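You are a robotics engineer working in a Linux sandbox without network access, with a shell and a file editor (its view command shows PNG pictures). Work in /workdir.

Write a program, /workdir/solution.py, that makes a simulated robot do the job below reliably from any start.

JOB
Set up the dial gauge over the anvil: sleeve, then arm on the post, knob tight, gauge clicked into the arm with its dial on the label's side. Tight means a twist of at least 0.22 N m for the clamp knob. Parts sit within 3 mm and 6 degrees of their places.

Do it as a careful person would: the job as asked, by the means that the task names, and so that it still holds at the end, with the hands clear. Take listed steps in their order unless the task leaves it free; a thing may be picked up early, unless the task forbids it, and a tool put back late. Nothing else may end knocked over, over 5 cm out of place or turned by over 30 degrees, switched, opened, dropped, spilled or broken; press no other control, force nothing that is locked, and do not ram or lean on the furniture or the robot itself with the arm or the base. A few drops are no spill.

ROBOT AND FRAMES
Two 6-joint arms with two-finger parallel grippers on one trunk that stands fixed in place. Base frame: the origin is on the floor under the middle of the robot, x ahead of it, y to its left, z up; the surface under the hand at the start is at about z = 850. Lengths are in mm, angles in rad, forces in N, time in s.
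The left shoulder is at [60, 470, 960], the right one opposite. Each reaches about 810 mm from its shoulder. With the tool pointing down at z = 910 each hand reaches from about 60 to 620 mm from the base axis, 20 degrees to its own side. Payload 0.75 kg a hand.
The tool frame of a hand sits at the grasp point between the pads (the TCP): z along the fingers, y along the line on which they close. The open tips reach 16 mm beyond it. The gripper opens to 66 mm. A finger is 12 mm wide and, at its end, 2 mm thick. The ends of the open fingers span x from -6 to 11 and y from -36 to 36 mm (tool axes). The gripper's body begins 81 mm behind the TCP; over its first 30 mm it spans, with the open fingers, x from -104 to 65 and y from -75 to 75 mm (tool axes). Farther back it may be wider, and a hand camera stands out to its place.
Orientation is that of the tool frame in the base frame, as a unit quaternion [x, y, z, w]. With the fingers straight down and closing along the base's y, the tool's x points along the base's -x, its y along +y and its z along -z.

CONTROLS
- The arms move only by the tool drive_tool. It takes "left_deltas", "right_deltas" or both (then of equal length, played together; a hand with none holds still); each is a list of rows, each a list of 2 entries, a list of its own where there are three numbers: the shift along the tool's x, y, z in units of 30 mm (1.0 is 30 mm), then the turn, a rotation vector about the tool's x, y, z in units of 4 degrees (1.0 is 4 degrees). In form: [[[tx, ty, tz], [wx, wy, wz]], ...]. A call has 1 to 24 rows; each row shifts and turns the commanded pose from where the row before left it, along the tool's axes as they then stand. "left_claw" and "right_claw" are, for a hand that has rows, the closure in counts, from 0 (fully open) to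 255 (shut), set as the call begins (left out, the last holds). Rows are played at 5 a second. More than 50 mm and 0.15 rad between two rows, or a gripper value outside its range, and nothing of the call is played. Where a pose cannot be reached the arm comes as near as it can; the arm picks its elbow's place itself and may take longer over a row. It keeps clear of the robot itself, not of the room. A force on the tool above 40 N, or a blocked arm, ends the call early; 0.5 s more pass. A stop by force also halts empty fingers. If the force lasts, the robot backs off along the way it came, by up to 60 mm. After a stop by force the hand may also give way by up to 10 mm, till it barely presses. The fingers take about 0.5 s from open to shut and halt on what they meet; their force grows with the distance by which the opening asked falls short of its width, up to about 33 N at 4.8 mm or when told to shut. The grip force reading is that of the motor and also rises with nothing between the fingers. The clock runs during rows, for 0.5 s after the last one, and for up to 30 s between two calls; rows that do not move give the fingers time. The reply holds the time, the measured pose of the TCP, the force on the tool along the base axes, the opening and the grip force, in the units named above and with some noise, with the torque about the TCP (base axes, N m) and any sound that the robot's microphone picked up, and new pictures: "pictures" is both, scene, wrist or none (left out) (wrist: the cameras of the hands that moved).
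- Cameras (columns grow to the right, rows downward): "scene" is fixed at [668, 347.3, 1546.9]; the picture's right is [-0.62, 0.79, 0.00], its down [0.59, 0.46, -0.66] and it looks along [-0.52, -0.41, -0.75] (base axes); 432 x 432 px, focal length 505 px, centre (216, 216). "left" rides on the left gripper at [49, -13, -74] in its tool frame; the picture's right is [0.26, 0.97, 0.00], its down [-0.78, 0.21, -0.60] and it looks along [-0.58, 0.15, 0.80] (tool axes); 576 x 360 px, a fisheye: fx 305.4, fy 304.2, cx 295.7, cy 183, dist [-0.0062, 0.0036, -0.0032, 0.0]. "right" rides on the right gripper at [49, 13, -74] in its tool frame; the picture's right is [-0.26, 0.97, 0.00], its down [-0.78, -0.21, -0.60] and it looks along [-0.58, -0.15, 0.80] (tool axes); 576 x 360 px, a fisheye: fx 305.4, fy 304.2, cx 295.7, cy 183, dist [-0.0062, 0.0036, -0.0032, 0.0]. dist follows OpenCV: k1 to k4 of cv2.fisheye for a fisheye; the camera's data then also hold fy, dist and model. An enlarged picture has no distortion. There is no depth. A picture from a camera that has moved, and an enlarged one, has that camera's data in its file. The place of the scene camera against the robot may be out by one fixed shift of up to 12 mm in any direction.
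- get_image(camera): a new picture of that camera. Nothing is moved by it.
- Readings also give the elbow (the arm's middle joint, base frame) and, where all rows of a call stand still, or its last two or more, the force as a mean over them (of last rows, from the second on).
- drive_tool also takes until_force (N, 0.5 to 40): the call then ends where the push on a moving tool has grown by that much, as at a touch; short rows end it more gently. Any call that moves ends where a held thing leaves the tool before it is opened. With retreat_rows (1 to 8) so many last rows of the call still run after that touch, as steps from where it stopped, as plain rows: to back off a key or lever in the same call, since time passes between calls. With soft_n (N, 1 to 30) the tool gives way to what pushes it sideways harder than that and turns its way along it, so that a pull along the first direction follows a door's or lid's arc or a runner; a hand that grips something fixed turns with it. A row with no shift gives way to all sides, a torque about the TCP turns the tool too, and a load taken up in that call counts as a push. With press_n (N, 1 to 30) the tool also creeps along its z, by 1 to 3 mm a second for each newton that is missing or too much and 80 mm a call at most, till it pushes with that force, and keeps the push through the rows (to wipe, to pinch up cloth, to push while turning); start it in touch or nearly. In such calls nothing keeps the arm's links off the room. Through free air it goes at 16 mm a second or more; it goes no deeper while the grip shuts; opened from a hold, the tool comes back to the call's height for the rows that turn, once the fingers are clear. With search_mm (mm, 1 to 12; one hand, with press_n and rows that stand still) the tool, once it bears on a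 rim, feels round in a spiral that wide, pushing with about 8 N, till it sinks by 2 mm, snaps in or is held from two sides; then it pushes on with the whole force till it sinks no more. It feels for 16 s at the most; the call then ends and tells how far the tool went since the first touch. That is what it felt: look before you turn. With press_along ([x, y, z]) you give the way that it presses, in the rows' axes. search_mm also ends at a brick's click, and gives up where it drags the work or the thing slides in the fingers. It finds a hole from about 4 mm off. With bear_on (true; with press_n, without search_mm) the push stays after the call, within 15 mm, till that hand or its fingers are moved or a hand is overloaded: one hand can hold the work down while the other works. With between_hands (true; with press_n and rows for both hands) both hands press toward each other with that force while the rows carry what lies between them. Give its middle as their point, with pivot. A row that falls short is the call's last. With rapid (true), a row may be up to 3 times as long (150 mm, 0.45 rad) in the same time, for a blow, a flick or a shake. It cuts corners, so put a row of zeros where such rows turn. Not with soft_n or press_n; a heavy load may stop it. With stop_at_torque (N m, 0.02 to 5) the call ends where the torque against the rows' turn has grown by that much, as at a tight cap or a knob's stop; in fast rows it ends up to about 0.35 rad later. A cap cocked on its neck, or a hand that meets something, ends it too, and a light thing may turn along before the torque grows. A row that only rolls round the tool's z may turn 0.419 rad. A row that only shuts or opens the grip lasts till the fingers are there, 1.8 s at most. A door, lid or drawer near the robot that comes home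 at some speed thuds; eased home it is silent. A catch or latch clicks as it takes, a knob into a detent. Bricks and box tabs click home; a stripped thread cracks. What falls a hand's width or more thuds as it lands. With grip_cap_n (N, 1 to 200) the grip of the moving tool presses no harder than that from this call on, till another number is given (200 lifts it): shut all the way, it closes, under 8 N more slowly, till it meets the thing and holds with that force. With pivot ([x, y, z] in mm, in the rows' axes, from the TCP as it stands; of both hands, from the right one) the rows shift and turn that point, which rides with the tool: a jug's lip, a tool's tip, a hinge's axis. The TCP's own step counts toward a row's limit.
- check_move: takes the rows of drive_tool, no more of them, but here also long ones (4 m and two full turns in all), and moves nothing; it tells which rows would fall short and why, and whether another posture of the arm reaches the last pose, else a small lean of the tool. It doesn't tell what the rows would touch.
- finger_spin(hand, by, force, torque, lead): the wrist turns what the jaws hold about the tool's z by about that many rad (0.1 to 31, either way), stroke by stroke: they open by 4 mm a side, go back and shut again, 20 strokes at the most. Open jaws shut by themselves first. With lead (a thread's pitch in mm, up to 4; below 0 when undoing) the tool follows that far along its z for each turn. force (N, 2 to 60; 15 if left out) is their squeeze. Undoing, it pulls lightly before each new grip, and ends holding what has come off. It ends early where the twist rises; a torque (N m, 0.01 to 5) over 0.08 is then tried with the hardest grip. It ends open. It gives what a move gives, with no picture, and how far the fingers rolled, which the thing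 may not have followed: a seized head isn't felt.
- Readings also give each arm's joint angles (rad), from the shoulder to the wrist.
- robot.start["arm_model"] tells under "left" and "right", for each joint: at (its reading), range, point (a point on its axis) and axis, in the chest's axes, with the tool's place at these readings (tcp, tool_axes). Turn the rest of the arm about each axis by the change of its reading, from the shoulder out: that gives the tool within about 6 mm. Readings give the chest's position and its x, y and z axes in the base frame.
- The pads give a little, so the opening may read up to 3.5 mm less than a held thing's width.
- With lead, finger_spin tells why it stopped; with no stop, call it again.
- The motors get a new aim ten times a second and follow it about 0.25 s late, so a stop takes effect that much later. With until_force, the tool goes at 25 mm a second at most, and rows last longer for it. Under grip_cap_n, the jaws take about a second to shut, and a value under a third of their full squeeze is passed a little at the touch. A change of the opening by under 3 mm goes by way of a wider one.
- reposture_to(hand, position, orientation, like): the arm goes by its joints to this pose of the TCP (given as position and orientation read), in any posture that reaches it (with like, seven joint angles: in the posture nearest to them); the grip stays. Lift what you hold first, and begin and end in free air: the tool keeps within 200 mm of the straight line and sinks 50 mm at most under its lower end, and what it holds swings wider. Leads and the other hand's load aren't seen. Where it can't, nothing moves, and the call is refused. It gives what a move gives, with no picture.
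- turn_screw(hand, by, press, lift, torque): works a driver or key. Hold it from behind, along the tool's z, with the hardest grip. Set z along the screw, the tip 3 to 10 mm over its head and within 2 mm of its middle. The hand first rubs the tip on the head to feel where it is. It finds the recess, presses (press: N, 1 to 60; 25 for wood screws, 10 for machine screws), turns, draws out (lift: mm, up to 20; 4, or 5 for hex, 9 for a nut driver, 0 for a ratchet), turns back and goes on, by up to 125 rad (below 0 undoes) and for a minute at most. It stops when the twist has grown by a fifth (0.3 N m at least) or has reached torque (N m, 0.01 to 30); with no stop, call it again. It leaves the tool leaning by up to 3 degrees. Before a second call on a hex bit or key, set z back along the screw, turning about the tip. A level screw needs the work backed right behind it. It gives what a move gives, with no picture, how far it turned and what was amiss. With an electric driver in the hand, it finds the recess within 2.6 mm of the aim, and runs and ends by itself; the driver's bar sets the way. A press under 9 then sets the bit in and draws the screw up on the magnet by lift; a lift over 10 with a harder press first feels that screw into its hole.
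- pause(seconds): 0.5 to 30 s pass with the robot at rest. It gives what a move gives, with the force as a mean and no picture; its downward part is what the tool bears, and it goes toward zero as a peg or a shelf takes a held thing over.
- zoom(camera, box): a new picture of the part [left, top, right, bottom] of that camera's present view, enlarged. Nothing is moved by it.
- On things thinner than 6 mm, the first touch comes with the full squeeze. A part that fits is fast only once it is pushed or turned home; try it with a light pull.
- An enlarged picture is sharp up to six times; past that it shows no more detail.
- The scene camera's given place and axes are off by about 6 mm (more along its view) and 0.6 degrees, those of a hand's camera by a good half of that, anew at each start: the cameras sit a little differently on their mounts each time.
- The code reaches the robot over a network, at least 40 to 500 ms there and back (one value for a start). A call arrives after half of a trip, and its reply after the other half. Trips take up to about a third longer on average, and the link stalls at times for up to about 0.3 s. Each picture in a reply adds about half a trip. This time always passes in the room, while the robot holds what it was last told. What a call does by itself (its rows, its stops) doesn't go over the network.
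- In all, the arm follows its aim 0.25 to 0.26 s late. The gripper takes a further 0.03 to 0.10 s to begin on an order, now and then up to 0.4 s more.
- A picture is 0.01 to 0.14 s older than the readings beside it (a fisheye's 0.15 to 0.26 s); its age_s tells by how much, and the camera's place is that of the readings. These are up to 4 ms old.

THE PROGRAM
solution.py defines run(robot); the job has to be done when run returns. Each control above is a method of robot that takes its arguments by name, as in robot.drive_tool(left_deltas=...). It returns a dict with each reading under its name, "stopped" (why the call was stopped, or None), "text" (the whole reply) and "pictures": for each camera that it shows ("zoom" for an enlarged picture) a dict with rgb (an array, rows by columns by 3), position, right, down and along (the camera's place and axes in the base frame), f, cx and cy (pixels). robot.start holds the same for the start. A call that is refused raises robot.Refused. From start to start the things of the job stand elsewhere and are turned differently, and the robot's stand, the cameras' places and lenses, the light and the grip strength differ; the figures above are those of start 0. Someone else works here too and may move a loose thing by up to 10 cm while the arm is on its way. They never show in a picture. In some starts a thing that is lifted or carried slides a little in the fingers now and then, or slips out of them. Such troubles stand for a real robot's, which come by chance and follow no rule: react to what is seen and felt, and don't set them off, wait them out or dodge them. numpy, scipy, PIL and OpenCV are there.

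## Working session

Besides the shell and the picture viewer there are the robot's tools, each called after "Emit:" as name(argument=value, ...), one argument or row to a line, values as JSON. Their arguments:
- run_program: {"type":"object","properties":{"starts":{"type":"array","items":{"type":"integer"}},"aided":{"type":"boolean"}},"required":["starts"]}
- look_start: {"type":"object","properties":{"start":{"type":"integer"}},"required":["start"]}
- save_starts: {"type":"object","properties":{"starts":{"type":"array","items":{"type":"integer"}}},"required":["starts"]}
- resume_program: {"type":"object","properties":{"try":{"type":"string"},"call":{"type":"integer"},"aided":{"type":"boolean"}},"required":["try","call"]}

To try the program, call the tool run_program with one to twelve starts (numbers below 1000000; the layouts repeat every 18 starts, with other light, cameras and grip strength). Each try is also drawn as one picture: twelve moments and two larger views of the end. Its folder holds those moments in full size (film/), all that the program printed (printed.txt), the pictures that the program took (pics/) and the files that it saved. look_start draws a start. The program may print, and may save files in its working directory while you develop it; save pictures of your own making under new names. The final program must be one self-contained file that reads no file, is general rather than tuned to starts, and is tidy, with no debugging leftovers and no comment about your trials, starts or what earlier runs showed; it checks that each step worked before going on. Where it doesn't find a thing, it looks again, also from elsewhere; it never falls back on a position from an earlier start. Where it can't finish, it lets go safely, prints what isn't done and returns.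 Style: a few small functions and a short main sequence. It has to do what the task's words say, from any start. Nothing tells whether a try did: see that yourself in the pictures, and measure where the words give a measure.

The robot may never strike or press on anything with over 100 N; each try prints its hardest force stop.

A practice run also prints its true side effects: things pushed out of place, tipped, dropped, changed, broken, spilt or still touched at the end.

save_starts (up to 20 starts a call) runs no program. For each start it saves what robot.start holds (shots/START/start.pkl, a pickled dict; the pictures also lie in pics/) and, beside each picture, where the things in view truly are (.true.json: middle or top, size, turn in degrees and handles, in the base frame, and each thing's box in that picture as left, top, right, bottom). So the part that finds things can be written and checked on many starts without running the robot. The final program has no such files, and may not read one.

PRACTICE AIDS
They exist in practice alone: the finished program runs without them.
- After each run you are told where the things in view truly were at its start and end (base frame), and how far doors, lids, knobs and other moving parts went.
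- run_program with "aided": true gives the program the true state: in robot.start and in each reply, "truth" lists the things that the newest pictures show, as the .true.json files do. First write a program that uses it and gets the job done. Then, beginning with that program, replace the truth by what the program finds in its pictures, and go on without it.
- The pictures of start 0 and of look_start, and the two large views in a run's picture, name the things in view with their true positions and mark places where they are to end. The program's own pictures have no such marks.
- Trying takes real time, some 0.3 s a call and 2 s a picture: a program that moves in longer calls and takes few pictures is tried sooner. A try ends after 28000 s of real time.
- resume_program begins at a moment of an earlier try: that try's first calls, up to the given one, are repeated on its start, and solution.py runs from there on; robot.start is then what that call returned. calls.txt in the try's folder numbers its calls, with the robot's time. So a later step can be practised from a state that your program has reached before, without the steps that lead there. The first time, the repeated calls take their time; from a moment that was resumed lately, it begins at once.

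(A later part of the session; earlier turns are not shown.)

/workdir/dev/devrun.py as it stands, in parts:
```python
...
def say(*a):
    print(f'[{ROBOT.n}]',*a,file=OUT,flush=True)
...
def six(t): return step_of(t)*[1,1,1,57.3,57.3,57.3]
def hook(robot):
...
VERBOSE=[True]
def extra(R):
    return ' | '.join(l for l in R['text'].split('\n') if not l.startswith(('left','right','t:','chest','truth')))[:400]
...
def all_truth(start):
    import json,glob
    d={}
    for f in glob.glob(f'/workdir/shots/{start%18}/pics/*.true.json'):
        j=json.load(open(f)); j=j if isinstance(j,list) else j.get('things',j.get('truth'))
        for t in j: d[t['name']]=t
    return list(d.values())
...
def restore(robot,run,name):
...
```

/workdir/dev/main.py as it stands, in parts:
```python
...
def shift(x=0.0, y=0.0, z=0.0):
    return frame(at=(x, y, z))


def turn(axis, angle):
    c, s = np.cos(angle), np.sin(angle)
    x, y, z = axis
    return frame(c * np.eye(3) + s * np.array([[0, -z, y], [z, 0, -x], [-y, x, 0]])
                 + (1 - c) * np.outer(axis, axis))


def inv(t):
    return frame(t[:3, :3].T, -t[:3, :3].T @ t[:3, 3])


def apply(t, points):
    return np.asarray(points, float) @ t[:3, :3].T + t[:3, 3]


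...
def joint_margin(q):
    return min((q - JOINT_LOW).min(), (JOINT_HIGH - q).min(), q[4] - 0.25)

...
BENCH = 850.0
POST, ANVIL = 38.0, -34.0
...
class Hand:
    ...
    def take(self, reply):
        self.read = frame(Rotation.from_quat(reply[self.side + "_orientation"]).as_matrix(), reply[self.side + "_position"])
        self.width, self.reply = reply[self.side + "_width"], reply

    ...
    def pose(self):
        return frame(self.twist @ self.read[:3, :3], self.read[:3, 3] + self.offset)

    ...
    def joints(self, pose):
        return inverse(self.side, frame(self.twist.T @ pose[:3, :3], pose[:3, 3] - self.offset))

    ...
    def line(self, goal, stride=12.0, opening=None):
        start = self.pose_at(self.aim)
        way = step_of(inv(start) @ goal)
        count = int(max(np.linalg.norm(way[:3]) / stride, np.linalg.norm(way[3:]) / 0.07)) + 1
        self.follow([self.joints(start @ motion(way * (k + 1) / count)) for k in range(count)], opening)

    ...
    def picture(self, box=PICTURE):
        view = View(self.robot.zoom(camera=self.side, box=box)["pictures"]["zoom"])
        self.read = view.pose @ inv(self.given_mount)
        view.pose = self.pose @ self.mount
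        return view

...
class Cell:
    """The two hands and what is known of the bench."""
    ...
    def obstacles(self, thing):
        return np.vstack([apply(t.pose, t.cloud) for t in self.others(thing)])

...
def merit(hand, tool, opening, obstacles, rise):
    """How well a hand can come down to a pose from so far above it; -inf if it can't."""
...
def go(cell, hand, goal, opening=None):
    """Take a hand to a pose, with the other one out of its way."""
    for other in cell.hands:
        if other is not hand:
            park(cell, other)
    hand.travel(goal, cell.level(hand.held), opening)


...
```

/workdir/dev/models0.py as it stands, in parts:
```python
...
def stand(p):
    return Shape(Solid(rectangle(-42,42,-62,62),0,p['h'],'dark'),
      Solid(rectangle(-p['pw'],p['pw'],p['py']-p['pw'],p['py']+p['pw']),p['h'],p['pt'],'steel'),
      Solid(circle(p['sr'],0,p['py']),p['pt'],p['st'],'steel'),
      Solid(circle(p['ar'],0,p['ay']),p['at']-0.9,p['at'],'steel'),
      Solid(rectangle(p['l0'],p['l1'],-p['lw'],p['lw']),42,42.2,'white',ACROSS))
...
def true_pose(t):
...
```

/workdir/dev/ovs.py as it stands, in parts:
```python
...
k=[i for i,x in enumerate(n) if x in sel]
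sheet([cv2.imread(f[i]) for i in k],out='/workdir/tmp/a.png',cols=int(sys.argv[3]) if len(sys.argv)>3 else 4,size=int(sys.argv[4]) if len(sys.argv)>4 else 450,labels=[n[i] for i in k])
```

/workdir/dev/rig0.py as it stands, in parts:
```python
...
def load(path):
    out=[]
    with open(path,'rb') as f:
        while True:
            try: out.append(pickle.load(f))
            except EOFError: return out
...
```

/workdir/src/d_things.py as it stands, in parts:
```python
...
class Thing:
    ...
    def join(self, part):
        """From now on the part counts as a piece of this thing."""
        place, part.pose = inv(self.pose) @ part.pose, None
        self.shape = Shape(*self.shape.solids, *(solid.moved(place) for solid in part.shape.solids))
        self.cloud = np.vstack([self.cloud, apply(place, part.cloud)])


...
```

View /workdir/runs/019_start2/film.png

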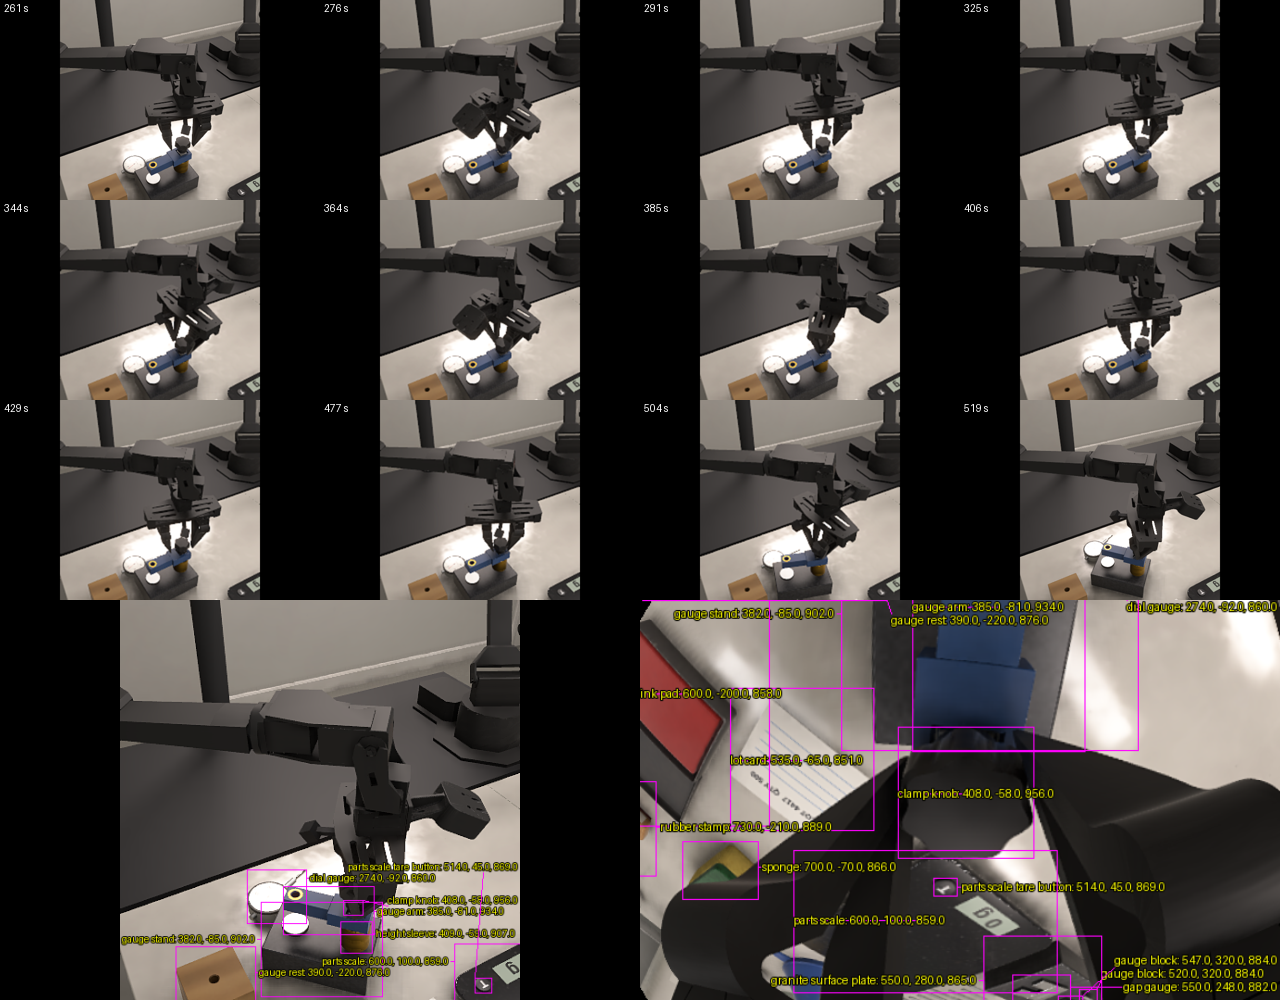

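```bash
cd /workdir
cat > dev/plan1.py <<'E'
import sys,pickle,time; sys.path.insert(0,'/workdir/dev')
from devrun import *
key={'gauge stand':'stand','gauge rest':'rest','height sleeve':'sleeve','gauge arm':'arm','clamp knob':'knob','dial gauge':'gauge'}
def make(n):
    class R: start=pickle.load(open(f'/workdir/shots/{n}/start.pkl','rb'))
    cell=Cell(R)
    for t in all_truth(n):
        if t['name'] in key: getattr(cell,key[t['name']]).pose=models0.true_pose(t)
    cell.stand.pose[2,3]=850
    return cell
if __name__=='__main__':
  for n in range(18):
    cell=make(n); S=cell.stand.pose; G=cell.gauge
    for t,g in [(cell.sleeve,S@shift(0,POST,39)),(cell.arm,S@shift(0,POST,74)@turn(Z,-np.pi/2)),(cell.knob,S@shift(0,POST,92))]:
        t.pose=g; cell.stand.join(t)
    goal=S@shift(0,ANVIL,124); obs=cell.obstacles(G)
    s=f'{n:2d} stand {S[:2,3]} gauge {G.pose[:3,3]} stem {-G.pose[:3,2]} face {-G.pose[2,0]:.1f}'
    for h in cell.hands:
        a=np.array([merit(h,G.pose@g.tool,66,obs,45) for g in G.grasps])>-np.inf; b=np.array([merit(h,goal@g.tool,66,obs,60) for g in G.grasps])>-np.inf
        a0=np.array([merit(h,G.pose@g.tool,66,obs[:0],45) for g in G.grasps])>-np.inf
        s+=f' | {h.side[0]} pick {a.sum()}({a0.sum()}) place {b.sum()} both {(a&b).sum()}'
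    print(s)
E
time python3 dev/plan1.py
```

```text
 0 stand [405.0  15.0] gauge [305.5 -33.7 869.1] stem [ 0.5  0.8 -0.2] face -1.0 | l pick 29(70) place 48 both 0 | r pick 35(56) place 47 both 0
 1 stand [ 455.0 -135.0] gauge [469.9 -27.2 860.0] stem [-1.0  0.2 -0.0] face 1.0 | l pick 5(9) place 0 both 0 | r pick 0(15) place 43 both 0
 2 stand [405.0 -85.0] gauge [ 330.4 -132.5  860.0] stem [-0.0  1.0 -0.0] face 1.0 | l pick 1(10) place 8 both 0 | r pick 1(48) place 43 both 0
 3 stand [405.0 -35.0] gauge [ 355.9 -168.5  860.0] stem [ 0.4  0.9 -0.0] face 1.0 | l pick 0(2) place 39 both 0 | r pick 6(47) place 45 both 4
 4 stand [405.0 -85.0] gauge [326.5  17.9 860.0] stem [ 1.0  0.1 -0.0] face 1.0 | l pick 28(48) place 8 both 6 | r pick 23(39) place 43 both 18
 5 stand [405.0  15.0] gauge [220.7 -96.0 860.0] stem [ 1.0  0.1 -0.0] face 1.0 | l pick 18(21) place 48 both 10 | r pick 47(55) place 47 both 25
 6 stand [455.0 115.0] gauge [503.7 -11.0 860.0] stem [-0.5 -0.8 -0.0] face 1.0 | l pick 0(2) place 48 both 0 | r pick 0(15) place 30 both 0
 7 stand [405.0  15.0] gauge [245.6  86.4 860.0] stem [ 1.0  0.3 -0.0] face 1.0 | l pick 47(55) place 48 both 25 | r pick 16(16) place 47 both 16
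 8 stand [455.0 -35.0] gauge [ 504.6 -184.7  860.0] stem [-0.8 -0.6 -0.0] face 1.0 | l pick 0(0) place 30 both 0 | r pick 8(39) place 45 both 4
 9 stand [455.0  65.0] gauge [386.5 -13.4 860.0] stem [-1.0  0.0 -0.0] face 1.0 | l pick 13(26) place 49 both 1 | r pick 14(41) place 44 both 2
10 stand [455.0 -35.0] gauge [456.6  84.6 860.0] stem [-0.6  0.8 -0.0] face 1.0 | l pick 15(29) place 30 both 0 | r pick 0(0) place 45 both 0
11 stand [405.0 -85.0] gauge [395.0  32.5 860.0] stem [-1.0  0.2 -0.0] face 1.0 | l pick 10(37) place 8 both 2 | r pick 3(15) place 43 both 0
12 stand [405.0 -35.0] gauge [ 449.7 -158.4  860.0] stem [-0.4 -0.9 -0.0] face 1.0 | l pick 0(0) place 39 both 0 | r pick 3(43) place 45 both 0
13 stand [455.0 -35.0] gauge [343.8 -13.2 860.0] stem [-0.5  0.9 -0.0] face 1.0 | l pick 27(31) place 30 both 4 | r pick 27(43) place 45 both 10
14 stand [405.0 -35.0] gauge [528.2 -91.8 860.0] stem [-0.7 -0.7 -0.0] face 1.0 | l pick 0(0) place 37 both 0 | r pick 14(22) place 43 both 0
15 stand [455.0 115.0] gauge [333.8 -47.6 860.0] stem [ 0.8 -0.5 -0.0] face 1.0 | l pick 18(18) place 48 both 17 | r pick 43(54) place 30 both 15
16 stand [405.0 -85.0] gauge [ 417.0 -231.0  934.5] stem [-0.0 -0.0 -1.0] face -0.0 | l pick 0(0) place 8 both 0 | r pick 12(14) place 43 both 11
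17 stand [455.0 -85.0] gauge [ 309.4 -214.5  860.0] stem [-1.0 -0.1 -0.0] face 1.0 | l pick 0(0) place 5 both 0 | r pick 39(48) place 43 both 13
real	0m8.600s
user	0m8.539s
sys	0m0.136s
```

```bash
cd /workdir && cat > dev/plan2.py <<'E'
from plan1 import *
tiles=[]
for n in range(18):
    cell=make(n); im=np.full((380,400,3),255,np.uint8); S=cell.stand.pose
    def px(p): return np.c_[200-(p[:,1]-S[1,3]+0)*.75,330-(p[:,0]-230)*.85*.882].astype(np.int32)
    for t in all_truth(n):
        if t['name'] in('parts scale','ink pad','lot card'):
            c=apply(shift(*t['centre'])@turn(Z,np.radians(t['yaw'])),np.array([[1,1,0],[1,-1,0],[-1,-1,0],[-1,1,0]])*t['size']/2); cv2.polylines(im,[px(c)],True,(150,150,150))
    for t,col in zip(cell.things,[(0,0,0),(0,100,160),(0,200,200),(255,0,0),(80,80,80),(0,0,255)]):
        for s in t.shape.solids: cv2.polylines(im,[cv2.convexHull(px(apply(t.pose,s.points)))],True,col)
    a=np.linspace(-3.14,3.14,300)
    for sg in(1,-1): cv2.polylines(im,[px(np.c_[60+575*np.cos(a),470*sg+575*np.sin(a)])],False,(0,200,0))
    cv2.line(im,tuple(px(np.array([[S[0,3]-185,900]]))[0].tolist()),tuple(px(np.array([[S[0,3]-185,-900]]))[0].tolist()),(200,200,200))
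    cv2.putText(im,str(n),(5,20),0,.7,(0,0,0)); tiles.append(im[40:])
    cv2.putText(tiles[-1],str(n),(5,20),0,.7,(0,0,0))
cv2.imwrite('/workdir/tmp/a.png',np.vstack([np.hstack(tiles[i:i+5]+[np.full_like(tiles[0],255)]*(5-len(tiles[i:i+5]))) for i in range(0,18,5)]))
E
cd dev && python3 plan2.py
```

```text
(no output)
```

View /workdir/tmp/a.png

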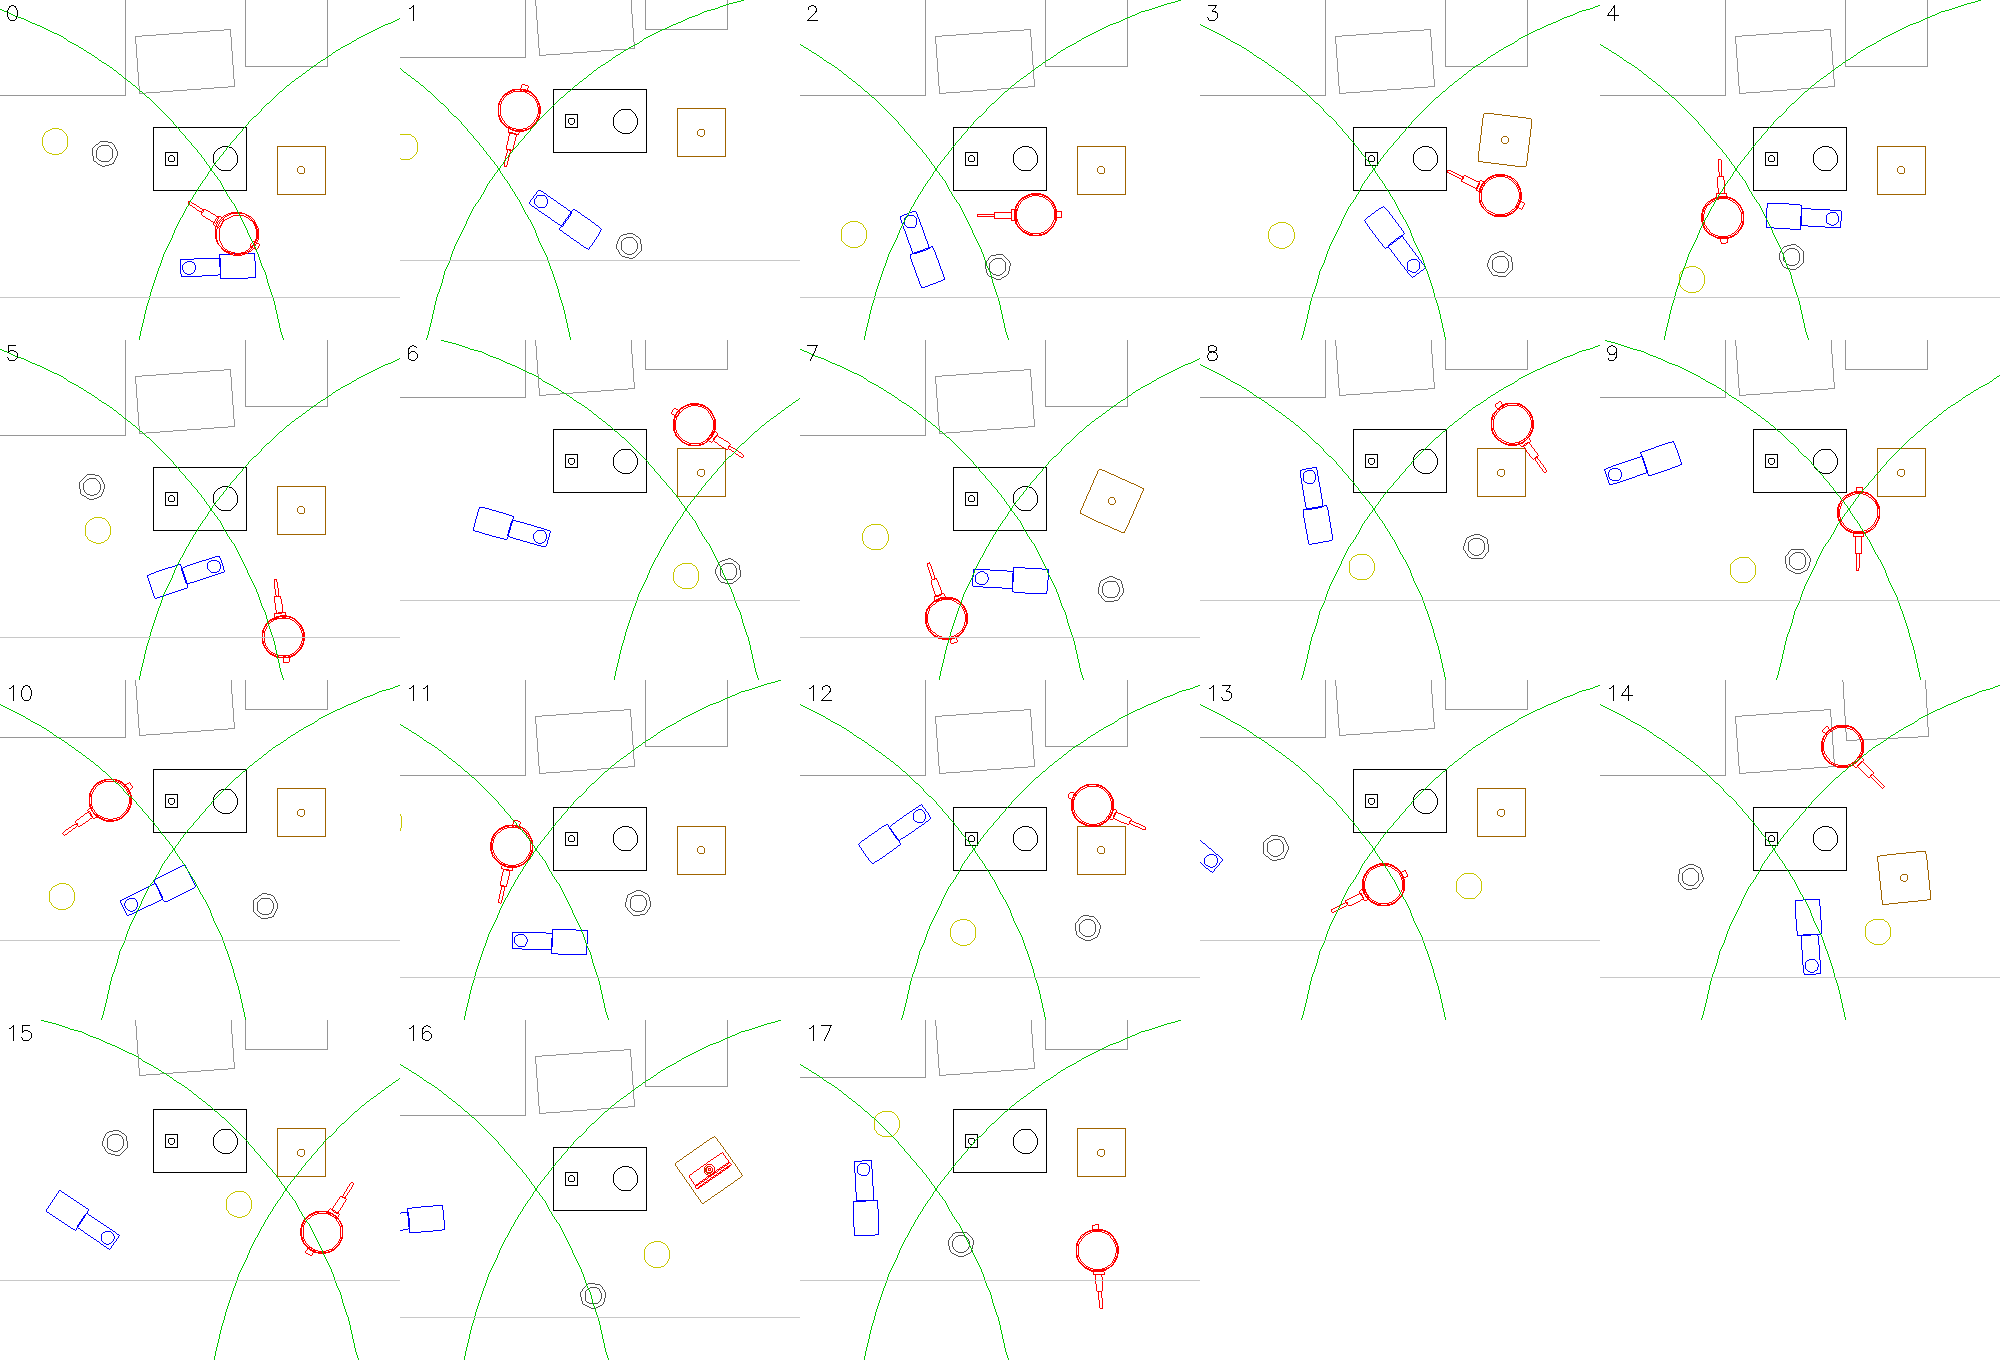

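```bash
cd /workdir && cat > solution.py <<'E'
import sys; sys.path.insert(0,'/workdir/dev')
import devrun
from devrun import *
def run(robot):
    robot=hook(robot); cell,ex=restore(robot,'014_start2','knob'); h=cell.hands[1]; h.take(robot.start); r0=h.read
    say(robot.start['right_contact_force'],h.read[:3,3])
    down=h.pose[:3,:3].T@-Z
    R=robot.drive_tool(right_deltas=[[[0,0,0],[0,0,0]]]*3,press_n=10,search_mm=3,press_along=down.tolist(),pictures='wrist'); h.take(R)
    say(h.read[:3,3]-r0[:3,3],six(inv(r0)@h.read),R['right_contact_force'],R['right_wrist_torque'],h.width,R['t'],extra(R),[(t['name'][-5:],t['centre'],t['yaw'],t['tilt']) for t in R.get('truth',[]) if t['name'] in('gauge stand','gauge arm')])
    print(open('out.txt').read())
E
```

```text
(no output)
```

Emit:
resume_program(
  try="014_start2",
  call=63,
  aided=true,
)

```text
start 2: the program ran to its end; ended at 124 s after 1 calls; force stops 0; side effects: gauge arm is still touched; picture: runs/020_start2/film.png
truly, at the start (base frame, mm): height sleeve middle [304.0, 110.0, 867.0], turned -25.0 degrees; gauge arm middle [285.0, 21.0, 859.0], turned 20.0 degrees; clamp knob middle [261.0, -82.0, 863.0], turned -175.0 degrees; dial gauge middle [330.0, -111.0, 860.0], turned -179.0 degrees; gauge stand middle [405.0, -85.0, 902.0], turned -90.0 degrees; gauge rest middle [390.0, -220.0, 876.0], turned -90.0 degrees; parts scale tare button middle [514.0, 45.0, 869.0], slid to -0.0 (shut 0.0, open 2.0); lot card middle [535.0, -65.0, 851.0], turned -86.0 degrees; gap gauge middle [550.0, 248.0, 882.0], turned -82.0 degrees; parts scale middle [600.0, 100.0, 859.0], turned -90.0 degrees; granite surface plate middle [550.0, 280.0, 865.0], turned -90.0 degrees; ink pad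 middle [600.0, -200.0, 858.0], turned -90.0 degrees; gauge block middle [574.0, 320.0, 884.0], turned -84.0 degrees
truly, at the end (base frame, mm): height sleeve middle [406.0, -47.0, 907.0], turned 15.0 degrees; gauge arm middle [405.0, -80.0, 934.0], turned -89.0 degrees; clamp knob middle [261.0, -82.0, 863.0], turned -175.0 degrees; dial gauge middle [330.0, -111.0, 860.0], turned -179.0 degrees; gauge stand middle [405.0, -85.0, 902.0], turned -90.0 degrees; lot card middle [535.0, -65.0, 851.0], turned -86.0 degrees; parts scale tare button middle [514.0, 45.0, 869.0], slid to -0.0 (shut 0.0, open 2.0); gauge rest middle [390.0, -220.0, 876.0], turned -90.0 degrees; ink pad middle [600.0, -200.0, 858.0], turned -90.0 degrees; parts scale middle [600.0, 100.0, 859.0], turned -90.0 degrees; sponge middle [700.0, -70.0, 866.0]; gap gauge middle [550.0, 248.0, 882.0], turned -82.0 degrees; rubber stamp middle [730.0, -210.0, 889.0], turned -90.0 degrees; granite surface plate middle [550.0, 280.0, 865.0], turned -90.0 degrees; gauge block middle [574.0, 320.0, 884.0], turned -84.0 degrees; short shim middle [645.0, 264.0, 851.0], turned -93.0 degrees
truly, parts that move: parts scale tare button slides from 0 (shut) to 2 (open) mm: -0 at the start, -0 to -0 on the way, -0 at the end
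[117] [6.4, 8.4, -1.9] [407.6 -54.0 961.1]
[118] [ -1.8  -0.1 -19.5] [-0.1 -1.6 19.5 -1.3  1.6 -1.0] [6.0, 7.2, 4.9] [-0.1, 0.17, 0.04] 31.3 124.1 the right tool went since the first touch: [-2.1, 0.1, -15.4] | stopped in row 3 (right hand): it sank and bears again, or is held from two sides; the commanded pose is now the measured one [('e arm', [405.0, -80.0, 934.0], -89.0, 1), ('stand', [405.0, -85.0, 902.0], -90.0, 0)]
```

```bash
cd /workdir
cat dev/det1.py | head -50; cat > /tmp/lk.py <<'E'
import sys; sys.path.insert(0,'/workdir/dev')
from plan1 import *
cell=make(0)
for pt in [(420,0),(290,-120),(290,120),(470,-170),(470,170),(350,270),(350,-270)]:
  for h in cell.hands:
    s=''
    for yaw in (-90,-45,0,45,90,135,180):
        p=shift(*pt,BENCH)@turn(Z,-h.sign*np.radians(yaw))@shift(-220,0,230)@turn(Y,np.radians(195))
        s+=f' {yaw}:({p[0,3]:.0f},{p[1,3]:.0f}) {joint_margin(h.joints(p)):.2f} |'
    print(pt,h.side[0],s)
E
python3 /tmp/lk.py
```

```text
import sys,time; sys.path.insert(0,'/workdir/dev')
from devrun import *
from rig0 import load
key={'gauge stand':'stand','gauge rest':'rest','height sleeve':'sleeve','gauge arm':'arm','clamp knob':'knob','dial gauge':'gauge'}
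for s in eval(sys.argv[1]):
    L=load(f'runs/007_start{s}/log.pkl')
    class R: start=L[0][2]
    cell=Cell(R); T={key[t['name']]:models0.true_pose(t) for t in all_truth(s) if t['name'] in key}; t0=time.time()
    for n,k,r in L:
        if n!='zoom' or k['camera']=='scene': continue
        h=cell.hands[k['camera']=='right']; v=View(r['pictures']['zoom']); h.read=v.pose@inv(h.given_mount); h.width=66
        g=inv(h.given_mount); p,sc=locate(v,Shape(*gripper(66)[:2]),g,doubt(h.pose,3,3,.3,.3),[(Shape(*gripper(66)[2:4]),g)],.1); h.mount=inv(p)
        h.learn(h.read); v.pose=h.pose@h.mount; o=[]; tilt=5
        for t in cell.things:
            H=[h.fingers()]; a,P=search(v,t.shape,[p for l in t.lies for p in likely_poses(v,covered(v,H),t.shape,l)],H,tilt)
            if t.name in('gauge','stand') and a>.3: a,P=search(v,t.shape,[P]+turned_round(v,t.shape,P,H),H,tilt)
            d=np.linalg.norm((P-T[t.name])[:3,3]) if P is not None else 999; ang=np.linalg.norm(six(inv(P)@T[t.name])[3:]) if t.name in('stand','arm','gauge') and P is not None else 0
            o.append(f"{t.name} {a:.2f} "+(f"{d:.0f}mm {ang:.0f}d" if d<45 else 'x').ljust(9))
            if t.name=='stand' and a>.35 and d<45 and ang<15: h.learn(T['stand']@inv(P)@h.pose); v.pose=h.pose@h.mount; tilt=2
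        print(s,k['camera'][0],f'{sc:.2f}',' | '.join(o))
    print(round(time.time()-t0),'s')
(420, 0) l  -90:(420,-220) -0.20 | -45:(264,-156) -0.20 | 0:(200,0) 0.10 | 45:(264,156) 0.18 | 90:(420,220) 0.18 | 135:(576,156) -0.20 | 180:(640,0) -0.20 |
(420, 0) r  -90:(420,220) -0.20 | -45:(264,156) -0.20 | 0:(200,0) 0.10 | 45:(264,-156) 0.18 | 90:(420,-220) 0.18 | 135:(576,-156) -0.20 | 180:(640,-0) -0.20 |
(290, -120) l  -90:(290,-340) -0.20 | -45:(134,-276) -0.20 | 0:(70,-120) -0.20 | 45:(134,36) 0.08 | 90:(290,100) 0.09 | 135:(446,36) -0.20 | 180:(510,-120) -0.20 |
(290, -120) r  -90:(290,100) -0.20 | -45:(134,36) 0.44 | 0:(70,-120) 0.47 | 45:(134,-276) 0.28 | 90:(290,-340) 0.37 | 135:(446,-276) 0.51 | 180:(510,-120) -0.20 |
(290, 120) l  -90:(290,-100) -0.20 | -45:(134,-36) 0.44 | 0:(70,120) 0.47 | 45:(134,276) 0.28 | 90:(290,340) 0.37 | 135:(446,276) 0.51 | 180:(510,120) -0.20 |
(290, 120) r  -90:(290,340) -0.20 | -45:(134,276) -0.20 | 0:(70,120) -0.20 | 45:(134,-36) 0.08 | 90:(290,-100) 0.09 | 135:(446,-36) -0.20 | 180:(510,120) -0.20 |
(470, -170) l  -90:(470,-390) -0.20 | -45:(314,-326) -0.20 | 0:(250,-170) -0.20 | 45:(314,-14) -0.20 | 90:(470,50) -0.20 | 135:(626,-14) -0.20 | 180:(690,-170) -0.20 |
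(470, -170) r  -90:(470,50) -0.20 | -45:(314,-14) 0.11 | 0:(250,-170) 0.33 | 45:(314,-326) 0.27 | 90:(470,-390) 0.36 | 135:(626,-326) -0.20 | 180:(690,-170) -0.20 |
(470, 170) l  -90:(470,-50) -0.20 | -45:(314,14) 0.11 | 0:(250,170) 0.33 | 45:(314,326) 0.27 | 90:(470,390) 0.36 | 135:(626,326) -0.20 | 180:(690,170) -0.20 |
(470, 170) r  -90:(470,390) -0.20 | -45:(314,326) -0.20 | 0:(250,170) -0.20 | 45:(314,14) -0.20 | 90:(470,-50) -0.20 | 135:(626,14) -0.20 | 180:(690,170) -0.20 |
(350, 270) l  -90:(350,50) 0.46 | -45:(194,114) 0.59 | 0:(130,270) 0.38 | 45:(194,426) 0.22 | 90:(350,490) 0.51 | 135:(506,426) 0.60 | 180:(570,270) 0.20 |
(350, 270) r  -90:(350,490) -0.20 | -45:(194,426) -0.20 | 0:(130,270) -0.20 | 45:(194,114) -0.20 | 90:(350,50) -0.20 | 135:(506,114) -0.20 | 180:(570,270) -0.20 |
(350, -270) l  -90:(350,-490) -0.20 | -45:(194,-426) -0.20 | 0:(130,-270) -0.20 | 45:(194,-114) -0.20 | 90:(350,-50) -0.20 | 135:(506,-114) -0.20 | 180:(570,-270) -0.20 |
(350, -270) r  -90:(350,-50) 0.46 | -45:(194,-114) 0.59 | 0:(130,-270) 0.38 | 45:(194,-426) 0.22 | 90:(350,-490) 0.51 | 135:(506,-426) 0.60 | 180:(570,-270) 0.20 |
```

```bash
cd /workdir && df -h . | tail -1 && cat > solution.py <<'E'
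import sys; sys.path.insert(0,'/workdir/dev')
import devrun
from devrun import *
def run(robot):
    robot=hook(robot); cell=Cell(robot); VERBOSE[0]=False
    cell.level=lambda t=None: 1000
    for h in cell.hands:
      for x,y,yaw in [(420,0,45),(420,0,0),(350,270,-45),(470,170,0),(470,170,45),(420,0,90),(290,120,90),(290,120,135),(470,170,90),(350,270,90)]:
        go(cell,h,shift(x,y*h.sign,BENCH)@turn(Z,-h.sign*np.radians(yaw))@shift(-220,0,230)@turn(Y,np.radians(195)))
        h.picture()
E
```

```text
/dev/vda        252G  2.0G   80G   3% /
```

Emit:
run_program(
  starts=[18,19,20,21,22,23,24,25,26],
  aided=true,
)

```text
start 18: the program ran to its end; ended at 85 s after 64 calls; force stops 0; side effects: none; picture: runs/021_start18/film.png
truly, at the start (base frame, mm): height sleeve middle [428.0, 208.0, 867.0], turned 160.0 degrees; gauge arm middle [261.0, -9.0, 859.0], turned 92.0 degrees; clamp knob middle [412.0, 142.0, 863.0], turned -36.0 degrees; dial gauge middle [317.0, -16.0, 865.0], turned -33.0 degrees; gauge rest middle [390.0, -120.0, 876.0], turned -90.0 degrees; gauge stand middle [405.0, 15.0, 902.0], turned -90.0 degrees; lot card middle [535.0, 35.0, 851.0], turned -86.0 degrees; parts scale tare button middle [514.0, 145.0, 869.0], slid to -0.0 (shut 0.0, open 2.0); ink pad middle [600.0, -100.0, 858.0], turned -90.0 degrees; gap gauge middle [550.0, 348.0, 882.0], turned -82.0 degrees; gauge block middle [520.0, 420.0, 884.0], turned -90.0 degrees; granite surface plate middle [550.0, 380.0, 865.0], turned -90.0 degrees; gauge block middle [547.0, 420.0, 884.0], turned -87.0 degrees; parts scale middle [600.0, 200.0, 859.0], turned -90.0 degrees; gauge block middle [574.0, 420.0, 884.0], turned -84.0 degrees
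truly, at the end (base frame, mm): height sleeve middle [428.0, 208.0, 867.0], turned 160.0 degrees; gauge arm middle [261.0, -9.0, 859.0], turned 92.0 degrees; clamp knob middle [412.0, 142.0, 863.0], turned -36.0 degrees; dial gauge middle [317.0, -16.0, 865.0], turned -33.0 degrees; gauge block middle [520.0, 420.0, 884.0], turned -90.0 degrees; gauge block middle [547.0, 420.0, 884.0], turned -87.0 degrees; gap gauge middle [550.0, 348.0, 882.0], turned -82.0 degrees; granite surface plate middle [550.0, 380.0, 865.0], turned -90.0 degrees; gauge block middle [574.0, 420.0, 884.0], turned -84.0 degrees; gauge rest middle [390.0, -120.0, 876.0], turned -90.0 degrees; parts scale tare button middle [514.0, 145.0, 869.0], slid to -0.0 (shut 0.0, open 2.0)
truly, parts that move: parts scale tare button slides from 0 (shut) to 2 (open) mm: -0 at the start, -0 to -0 on the way, -0 at the end

start 19: the program ran to its end; ended at 80 s after 64 calls; force stops 0; side effects: none; picture: runs/021_start19/film.png
truly, at the start (base frame, mm): height sleeve middle [421.0, 125.0, 867.0], turned -27.0 degrees; gauge arm middle [326.0, -88.0, 859.0], turned 55.0 degrees; clamp knob middle [289.0, -174.0, 863.0], turned -8.0 degrees; dial gauge middle [449.0, -22.0, 860.0], turned -104.0 degrees; gauge rest middle [440.0, -270.0, 876.0], turned -90.0 degrees; gauge stand middle [455.0, -135.0, 902.0], turned -90.0 degrees; parts scale tare button middle [564.0, -5.0, 869.0], slid to -0.0 (shut 0.0, open 2.0); lot card middle [585.0, -115.0, 851.0], turned -86.0 degrees; ink pad middle [650.0, -250.0, 858.0], turned -90.0 degrees; gap gauge middle [600.0, 198.0, 882.0], turned -82.0 degrees; gauge block middle [570.0, 270.0, 884.0], turned -90.0 degrees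; granite surface plate middle [600.0, 230.0, 865.0], turned -90.0 degrees; parts scale middle [650.0, 50.0, 859.0], turned -90.0 degrees; gauge block middle [597.0, 270.0, 884.0], turned -87.0 degrees; gauge block middle [624.0, 270.0, 884.0], turned -84.0 degrees
truly, at the end (base frame, mm): height sleeve middle [421.0, 125.0, 867.0], turned -27.0 degrees; gauge arm middle [326.0, -88.0, 859.0], turned 55.0 degrees; clamp knob middle [289.0, -174.0, 863.0], turned -8.0 degrees; dial gauge middle [449.0, -22.0, 860.0], turned -104.0 degrees; gauge rest middle [440.0, -270.0, 876.0], turned -90.0 degrees; gauge block middle [570.0, 270.0, 884.0], turned -90.0 degrees; gauge stand middle [455.0, -135.0, 902.0], turned -90.0 degrees; gauge block middle [597.0, 270.0, 884.0], turned -87.0 degrees; ink pad middle [650.0, -250.0, 858.0], turned -90.0 degrees
truly, parts that move: parts scale tare button slides from 0 (shut) to 2 (open) mm: -0 at the start, -0 to -0 on the way, -0 at the end

start 20: the program ran to its end; ended at 92 s after 64 calls; force stops 0; side effects: none; picture: runs/021_start20/film.png
truly, at the start (base frame, mm): height sleeve middle [304.0, 110.0, 867.0], turned -25.0 degrees; gauge arm middle [285.0, 21.0, 859.0], turned 20.0 degrees; clamp knob middle [261.0, -82.0, 863.0], turned -175.0 degrees; dial gauge middle [330.0, -111.0, 860.0], turned -179.0 degrees; gauge rest middle [390.0, -220.0, 876.0], turned -90.0 degrees; gauge stand middle [405.0, -85.0, 902.0], turned -90.0 degrees; lot card middle [535.0, -65.0, 851.0], turned -86.0 degrees; parts scale tare button middle [514.0, 45.0, 869.0], slid to -0.0 (shut 0.0, open 2.0); ink pad middle [600.0, -200.0, 858.0], turned -90.0 degrees; gap gauge middle [550.0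, 248.0, 882.0], turned -82.0 degrees; parts scale middle [600.0, 100.0, 859.0], turned -90.0 degrees; granite surface plate middle [550.0, 280.0, 865.0], turned -90.0 degrees; gauge block middle [547.0, 320.0, 884.0], turned -87.0 degrees; gauge block middle [574.0, 320.0, 884.0], turned -84.0 degrees
truly, at the end (base frame, mm): height sleeve middle [304.0, 110.0, 867.0], turned -25.0 degrees; gauge arm middle [285.0, 21.0, 859.0], turned 20.0 degrees; clamp knob middle [261.0, -82.0, 863.0], turned -175.0 degrees; dial gauge middle [330.0, -111.0, 860.0], turned -179.0 degrees; gauge rest middle [390.0, -220.0, 876.0], turned -90.0 degrees; gauge block middle [520.0, 320.0, 884.0], turned -90.0 degrees; gauge block middle [547.0, 320.0, 884.0], turned -87.0 degrees; gap gauge middle [550.0, 248.0, 882.0], turned -82.0 degrees; granite surface plate middle [550.0, 280.0, 865.0], turned -90.0 degrees; gauge block middle [574.0, 320.0, 884.0], turned -84.0 degrees; ink pad middle [600.0, -200.0, 858.0], turned -90.0 degrees
truly, parts that move: parts scale tare button slides from 0 (shut) to 2 (open) mm: -0 at the start, -0 to -0 on the way, -0 at the end

start 21: the program ran to its end; ended at 89 s after 64 calls; force stops 0; side effects: none; picture: runs/021_start21/film.png
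truly, at the start (base frame, mm): height sleeve middle [303.0, 123.0, 867.0], turned -44.0 degrees; gauge arm middle [293.0, -30.0, 859.0], turned -143.0 degrees; clamp knob middle [264.0, -169.0, 863.0], turned -110.0 degrees; dial gauge middle [365.0, -149.0, 860.0], turned 155.0 degrees; gauge stand middle [405.0, -35.0, 902.0], turned -90.0 degrees; parts scale tare button middle [514.0, 95.0, 869.0], slid to -0.0 (shut 0.0, open 2.0); gauge rest middle [430.0, -175.0, 876.0], turned -97.0 degrees; lot card middle [535.0, -15.0, 851.0], turned -86.0 degrees; parts scale middle [600.0, 150.0, 859.0], turned -90.0 degrees; gap gauge middle [550.0, 298.0, 882.0], turned -82.0 degrees; ink pad middle [600.0, -150.0, 858.0], turned -90.0 degrees; granite surface plate middle [550.0, 330.0, 865.0], turned -90.0 degrees; gauge block middle [520.0, 370.0, 884.0], turned -90.0 degrees
truly, at the end (base frame, mm): height sleeve middle [303.0, 123.0, 867.0], turned -44.0 degrees; gauge arm middle [293.0, -30.0, 859.0], turned -143.0 degrees; clamp knob middle [264.0, -169.0, 863.0], turned -110.0 degrees; dial gauge middle [365.0, -149.0, 860.0], turned 155.0 degrees; gauge block middle [520.0, 370.0, 884.0], turned -90.0 degrees; gauge block middle [547.0, 370.0, 884.0], turned -87.0 degrees; gauge rest middle [430.0, -175.0, 876.0], turned -97.0 degrees; gap gauge middle [550.0, 298.0, 882.0], turned -82.0 degrees; granite surface plate middle [550.0, 330.0, 865.0], turned -90.0 degrees; gauge block middle [574.0, 370.0, 884.0], turned -84.0 degrees
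truly, parts that move: parts scale tare button slides from 0 (shut) to 2 (open) mm: -0 at the start, -0 to -0 on the way, -0 at the end

start 22: the program ran to its end; ended at 101 s after 64 calls; force stops 0; side effects: none; picture: runs/021_start22/film.png
truly, at the start (base frame, mm): height sleeve middle [244.0, 59.0, 867.0], turned 91.0 degrees; gauge arm middle [327.0, -91.0, 859.0], turned -93.0 degrees; clamp knob middle [274.0, -74.0, 863.0], turned -169.0 degrees; dial gauge middle [348.0, 19.0, 860.0], turned 93.0 degrees; gauge rest middle [390.0, -220.0, 876.0], turned -90.0 degrees; gauge stand middle [405.0, -85.0, 902.0], turned -90.0 degrees; parts scale tare button middle [514.0, 45.0, 869.0], slid to -0.0 (shut 0.0, open 2.0); lot card middle [535.0, -65.0, 851.0], turned -86.0 degrees; ink pad middle [600.0, -200.0, 858.0], turned -90.0 degrees; gap gauge middle [550.0, 248.0, 882.0], turned -82.0 degrees; gauge block middle [520.0, 320.0, 884.0], turned -90.0 degrees; parts scale middle [600.0, 100.0, 859.0], turned -90.0 degrees; granite surface plate middle [550.0, 280.0, 865.0], turned -90.0 degrees; gauge block middle [547.0, 320.0, 884.0], turned -87.0 degrees; gauge block middle [574.0, 320.0, 884.0], turned -84.0 degrees; sponge middle [700.0, -70.0, 866.0]
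truly, at the end (base frame, mm): height sleeve middle [244.0, 59.0, 867.0], turned 91.0 degrees; gauge arm middle [327.0, -91.0, 859.0], turned -93.0 degrees; clamp knob middle [274.0, -74.0, 863.0], turned -169.0 degrees; dial gauge middle [348.0, 19.0, 860.0], turned 93.0 degrees; gauge rest middle [390.0, -220.0, 876.0], turned -90.0 degrees; gauge block middle [520.0, 320.0, 884.0], turned -90.0 degrees; gauge block middle [547.0, 320.0, 884.0], turned -87.0 degrees; gap gauge middle [550.0, 248.0, 882.0], turned -82.0 degrees; granite surface plate middle [550.0, 280.0, 865.0], turned -90.0 degrees; gauge block middle [574.0, 320.0, 884.0], turned -84.0 degrees; ink pad middle [600.0, -200.0, 858.0], turned -90.0 degrees
truly, parts that move: parts scale tare button slides from 0 (shut) to 2 (open) mm: -0 at the start, -0 to -0 on the way, -0 at the end

start 23: the program ran to its end; ended at 92 s after 64 calls; force stops 0; side effects: none; picture: runs/021_start23/film.png
truly, at the start (base frame, mm): height sleeve middle [363.0, 151.0, 867.0], turned 100.0 degrees; gauge arm middle [303.0, 33.0, 859.0], turned -72.0 degrees; clamp knob middle [421.0, 159.0, 863.0], turned 174.0 degrees; dial gauge middle [242.0, -93.0, 860.0], turned 98.0 degrees; gauge rest middle [390.0, -120.0, 876.0], turned -90.0 degrees; gauge stand middle [405.0, 15.0, 902.0], turned -90.0 degrees; parts scale tare button middle [514.0, 145.0, 869.0], slid to -0.0 (shut 0.0, open 2.0); lot card middle [535.0, 35.0, 851.0], turned -86.0 degrees; ink pad middle [600.0, -100.0, 858.0], turned -90.0 degrees; gap gauge middle [550.0, 348.0, 882.0], turned -82.0 degrees; gauge block middle [520.0, 420.0, 884.0], turned -90.0 degrees; granite surface plate middle [550.0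, 380.0, 865.0], turned -90.0 degrees; parts scale middle [600.0, 200.0, 859.0], turned -90.0 degrees; gauge block middle [547.0, 420.0, 884.0], turned -87.0 degrees; gauge block middle [574.0, 420.0, 884.0], turned -84.0 degrees
truly, at the end (base frame, mm): height sleeve middle [363.0, 151.0, 867.0], turned 100.0 degrees; gauge arm middle [303.0, 33.0, 859.0], turned -72.0 degrees; clamp knob middle [421.0, 159.0, 863.0], turned 174.0 degrees; dial gauge middle [242.0, -93.0, 860.0], turned 98.0 degrees; gauge block middle [520.0, 420.0, 884.0], turned -90.0 degrees; gauge block middle [547.0, 420.0, 884.0], turned -87.0 degrees; gap gauge middle [550.0, 348.0, 882.0], turned -82.0 degrees; granite surface plate middle [550.0, 380.0, 865.0], turned -90.0 degrees; gauge block middle [574.0, 420.0, 884.0], turned -84.0 degrees; gauge rest middle [390.0, -120.0, 876.0], turned -90.0 degrees; parts scale tare button middle [514.0, 145.0, 869.0], slid to -0.0 (shut 0.0, open 2.0)
truly, parts that move: parts scale tare button slides from 0 (shut) to 2 (open) mm: -0 at the start, -0 to -0 on the way, -0 at the end

start 24: the program ran to its end; ended at 86 s after 64 calls; force stops 0; side effects: none; picture: runs/021_start24/film.png
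truly, at the start (base frame, mm): height sleeve middle [302.0, 0.0, 867.0], turned 97.0 degrees; gauge arm middle [365.0, 232.0, 859.0], turned -106.0 degrees; clamp knob middle [308.0, -56.0, 863.0], turned -112.0 degrees; dial gauge middle [492.0, -29.0, 860.0], turned -33.0 degrees; gauge stand middle [455.0, 115.0, 902.0], turned -90.0 degrees; gauge rest middle [440.0, -20.0, 876.0], turned -90.0 degrees; parts scale tare button middle [564.0, 245.0, 869.0], slid to -0.0 (shut 0.0, open 2.0); lot card middle [585.0, 135.0, 851.0], turned -86.0 degrees; parts scale middle [650.0, 300.0, 859.0], turned -90.0 degrees; ink pad middle [650.0, 0.0, 858.0], turned -90.0 degrees; gap gauge middle [600.0, 448.0, 882.0], turned -82.0 degrees
truly, at the end (base frame, mm): height sleeve middle [302.0, 0.0, 867.0], turned 97.0 degrees; gauge arm middle [365.0, 232.0, 859.0], turned -106.0 degrees; clamp knob middle [308.0, -56.0, 863.0], turned -112.0 degrees; dial gauge middle [492.0, -29.0, 860.0], turned -33.0 degrees; gauge stand middle [455.0, 115.0, 902.0], turned -90.0 degrees; gauge block middle [570.0, 520.0, 884.0], turned -90.0 degrees; parts scale tare button middle [564.0, 245.0, 869.0], slid to -0.0 (shut 0.0, open 2.0); gap gauge middle [600.0, 448.0, 882.0], turned -82.0 degrees; granite surface plate middle [600.0, 480.0, 865.0], turned -90.0 degrees
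truly, parts that move: parts scale tare button slides from 0 (shut) to 2 (open) mm: -0 at the start, -0 to -0 on the way, -0 at the end

start 25: the program ran to its end; ended at 100 s after 64 calls; force stops 0; side effects: none; picture: runs/021_start25/film.png
truly, at the start (base frame, mm): height sleeve middle [354.0, 181.0, 867.0], turned -174.0 degrees; gauge arm middle [297.0, 1.0, 859.0], turned 87.0 degrees; clamp knob middle [284.0, -133.0, 863.0], turned 158.0 degrees; dial gauge middle [266.0, 93.0, 860.0], turned 108.0 degrees; gauge stand middle [405.0, 15.0, 902.0], turned -90.0 degrees; gauge rest middle [402.0, -134.0, 876.0], turned -114.0 degrees; parts scale tare button middle [514.0, 145.0, 869.0], slid to -0.0 (shut 0.0, open 2.0); lot card middle [535.0, 35.0, 851.0], turned -86.0 degrees; ink pad middle [600.0, -100.0, 858.0], turned -90.0 degrees; parts scale middle [600.0, 200.0, 859.0], turned -90.0 degrees; gap gauge middle [550.0, 348.0, 882.0], turned -82.0 degrees; granite surface plate middle [550.0, 380.0, 865.0], turned -90.0 degrees
truly, at the end (base frame, mm): height sleeve middle [354.0, 181.0, 867.0], turned -174.0 degrees; gauge arm middle [297.0, 1.0, 859.0], turned 87.0 degrees; clamp knob middle [284.0, -133.0, 863.0], turned 158.0 degrees; dial gauge middle [266.0, 93.0, 860.0], turned 108.0 degrees; gauge block middle [547.0, 420.0, 884.0], turned -87.0 degrees; gap gauge middle [550.0, 348.0, 882.0], turned -82.0 degrees; granite surface plate middle [550.0, 380.0, 865.0], turned -90.0 degrees; gauge block middle [574.0, 420.0, 884.0], turned -84.0 degrees; gauge rest middle [402.0, -134.0, 876.0], turned -114.0 degrees; parts scale tare button middle [514.0, 145.0, 869.0], slid to -0.0 (shut 0.0, open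 2.0)
truly, parts that move: parts scale tare button slides from 0 (shut) to 2 (open) mm: -0 at the start, -0 to -0 on the way, -0 at the end

start 26: the program ran to its end; ended at 83 s after 64 calls; force stops 0; side effects: none; picture: runs/021_start26/film.png
truly, at the start (base frame, mm): height sleeve middle [314.0, 16.0, 867.0], turned 78.0 degrees; gauge arm middle [397.0, 79.0, 859.0], turned 10.0 degrees; clamp knob middle [341.0, -137.0, 863.0], turned -159.0 degrees; dial gauge middle [487.0, -197.0, 860.0], turned -55.0 degrees; gauge rest middle [440.0, -170.0, 876.0], turned -90.0 degrees; gauge stand middle [455.0, -35.0, 902.0], turned -90.0 degrees; parts scale tare button middle [564.0, 95.0, 869.0], slid to -0.0 (shut 0.0, open 2.0); lot card middle [585.0, -15.0, 851.0], turned -86.0 degrees; ink pad middle [650.0, -150.0, 858.0], turned -90.0 degrees; parts scale middle [650.0, 150.0, 859.0], turned -90.0 degrees; gap gauge middle [600.0, 298.0, 882.0], turned -82.0 degrees
truly, at the end (base frame, mm): height sleeve middle [314.0, 16.0, 867.0], turned 78.0 degrees; gauge arm middle [397.0, 79.0, 859.0], turned 10.0 degrees; clamp knob middle [341.0, -137.0, 863.0], turned -159.0 degrees; dial gauge middle [487.0, -197.0, 860.0], turned -55.0 degrees; gauge block middle [570.0, 370.0, 884.0], turned -90.0 degrees; gauge rest middle [440.0, -170.0, 876.0], turned -90.0 degrees; gauge block middle [597.0, 370.0, 884.0], turned -87.0 degrees; gap gauge middle [600.0, 298.0, 882.0], turned -82.0 degrees; granite surface plate middle [600.0, 330.0, 865.0], turned -90.0 degrees; gauge block middle [624.0, 370.0, 884.0], turned -84.0 degrees
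truly, parts that move: parts scale tare button slides from 0 (shut) to 2 (open) mm: -0 at the start, -0 to -0 on the way, -0 at the end
```

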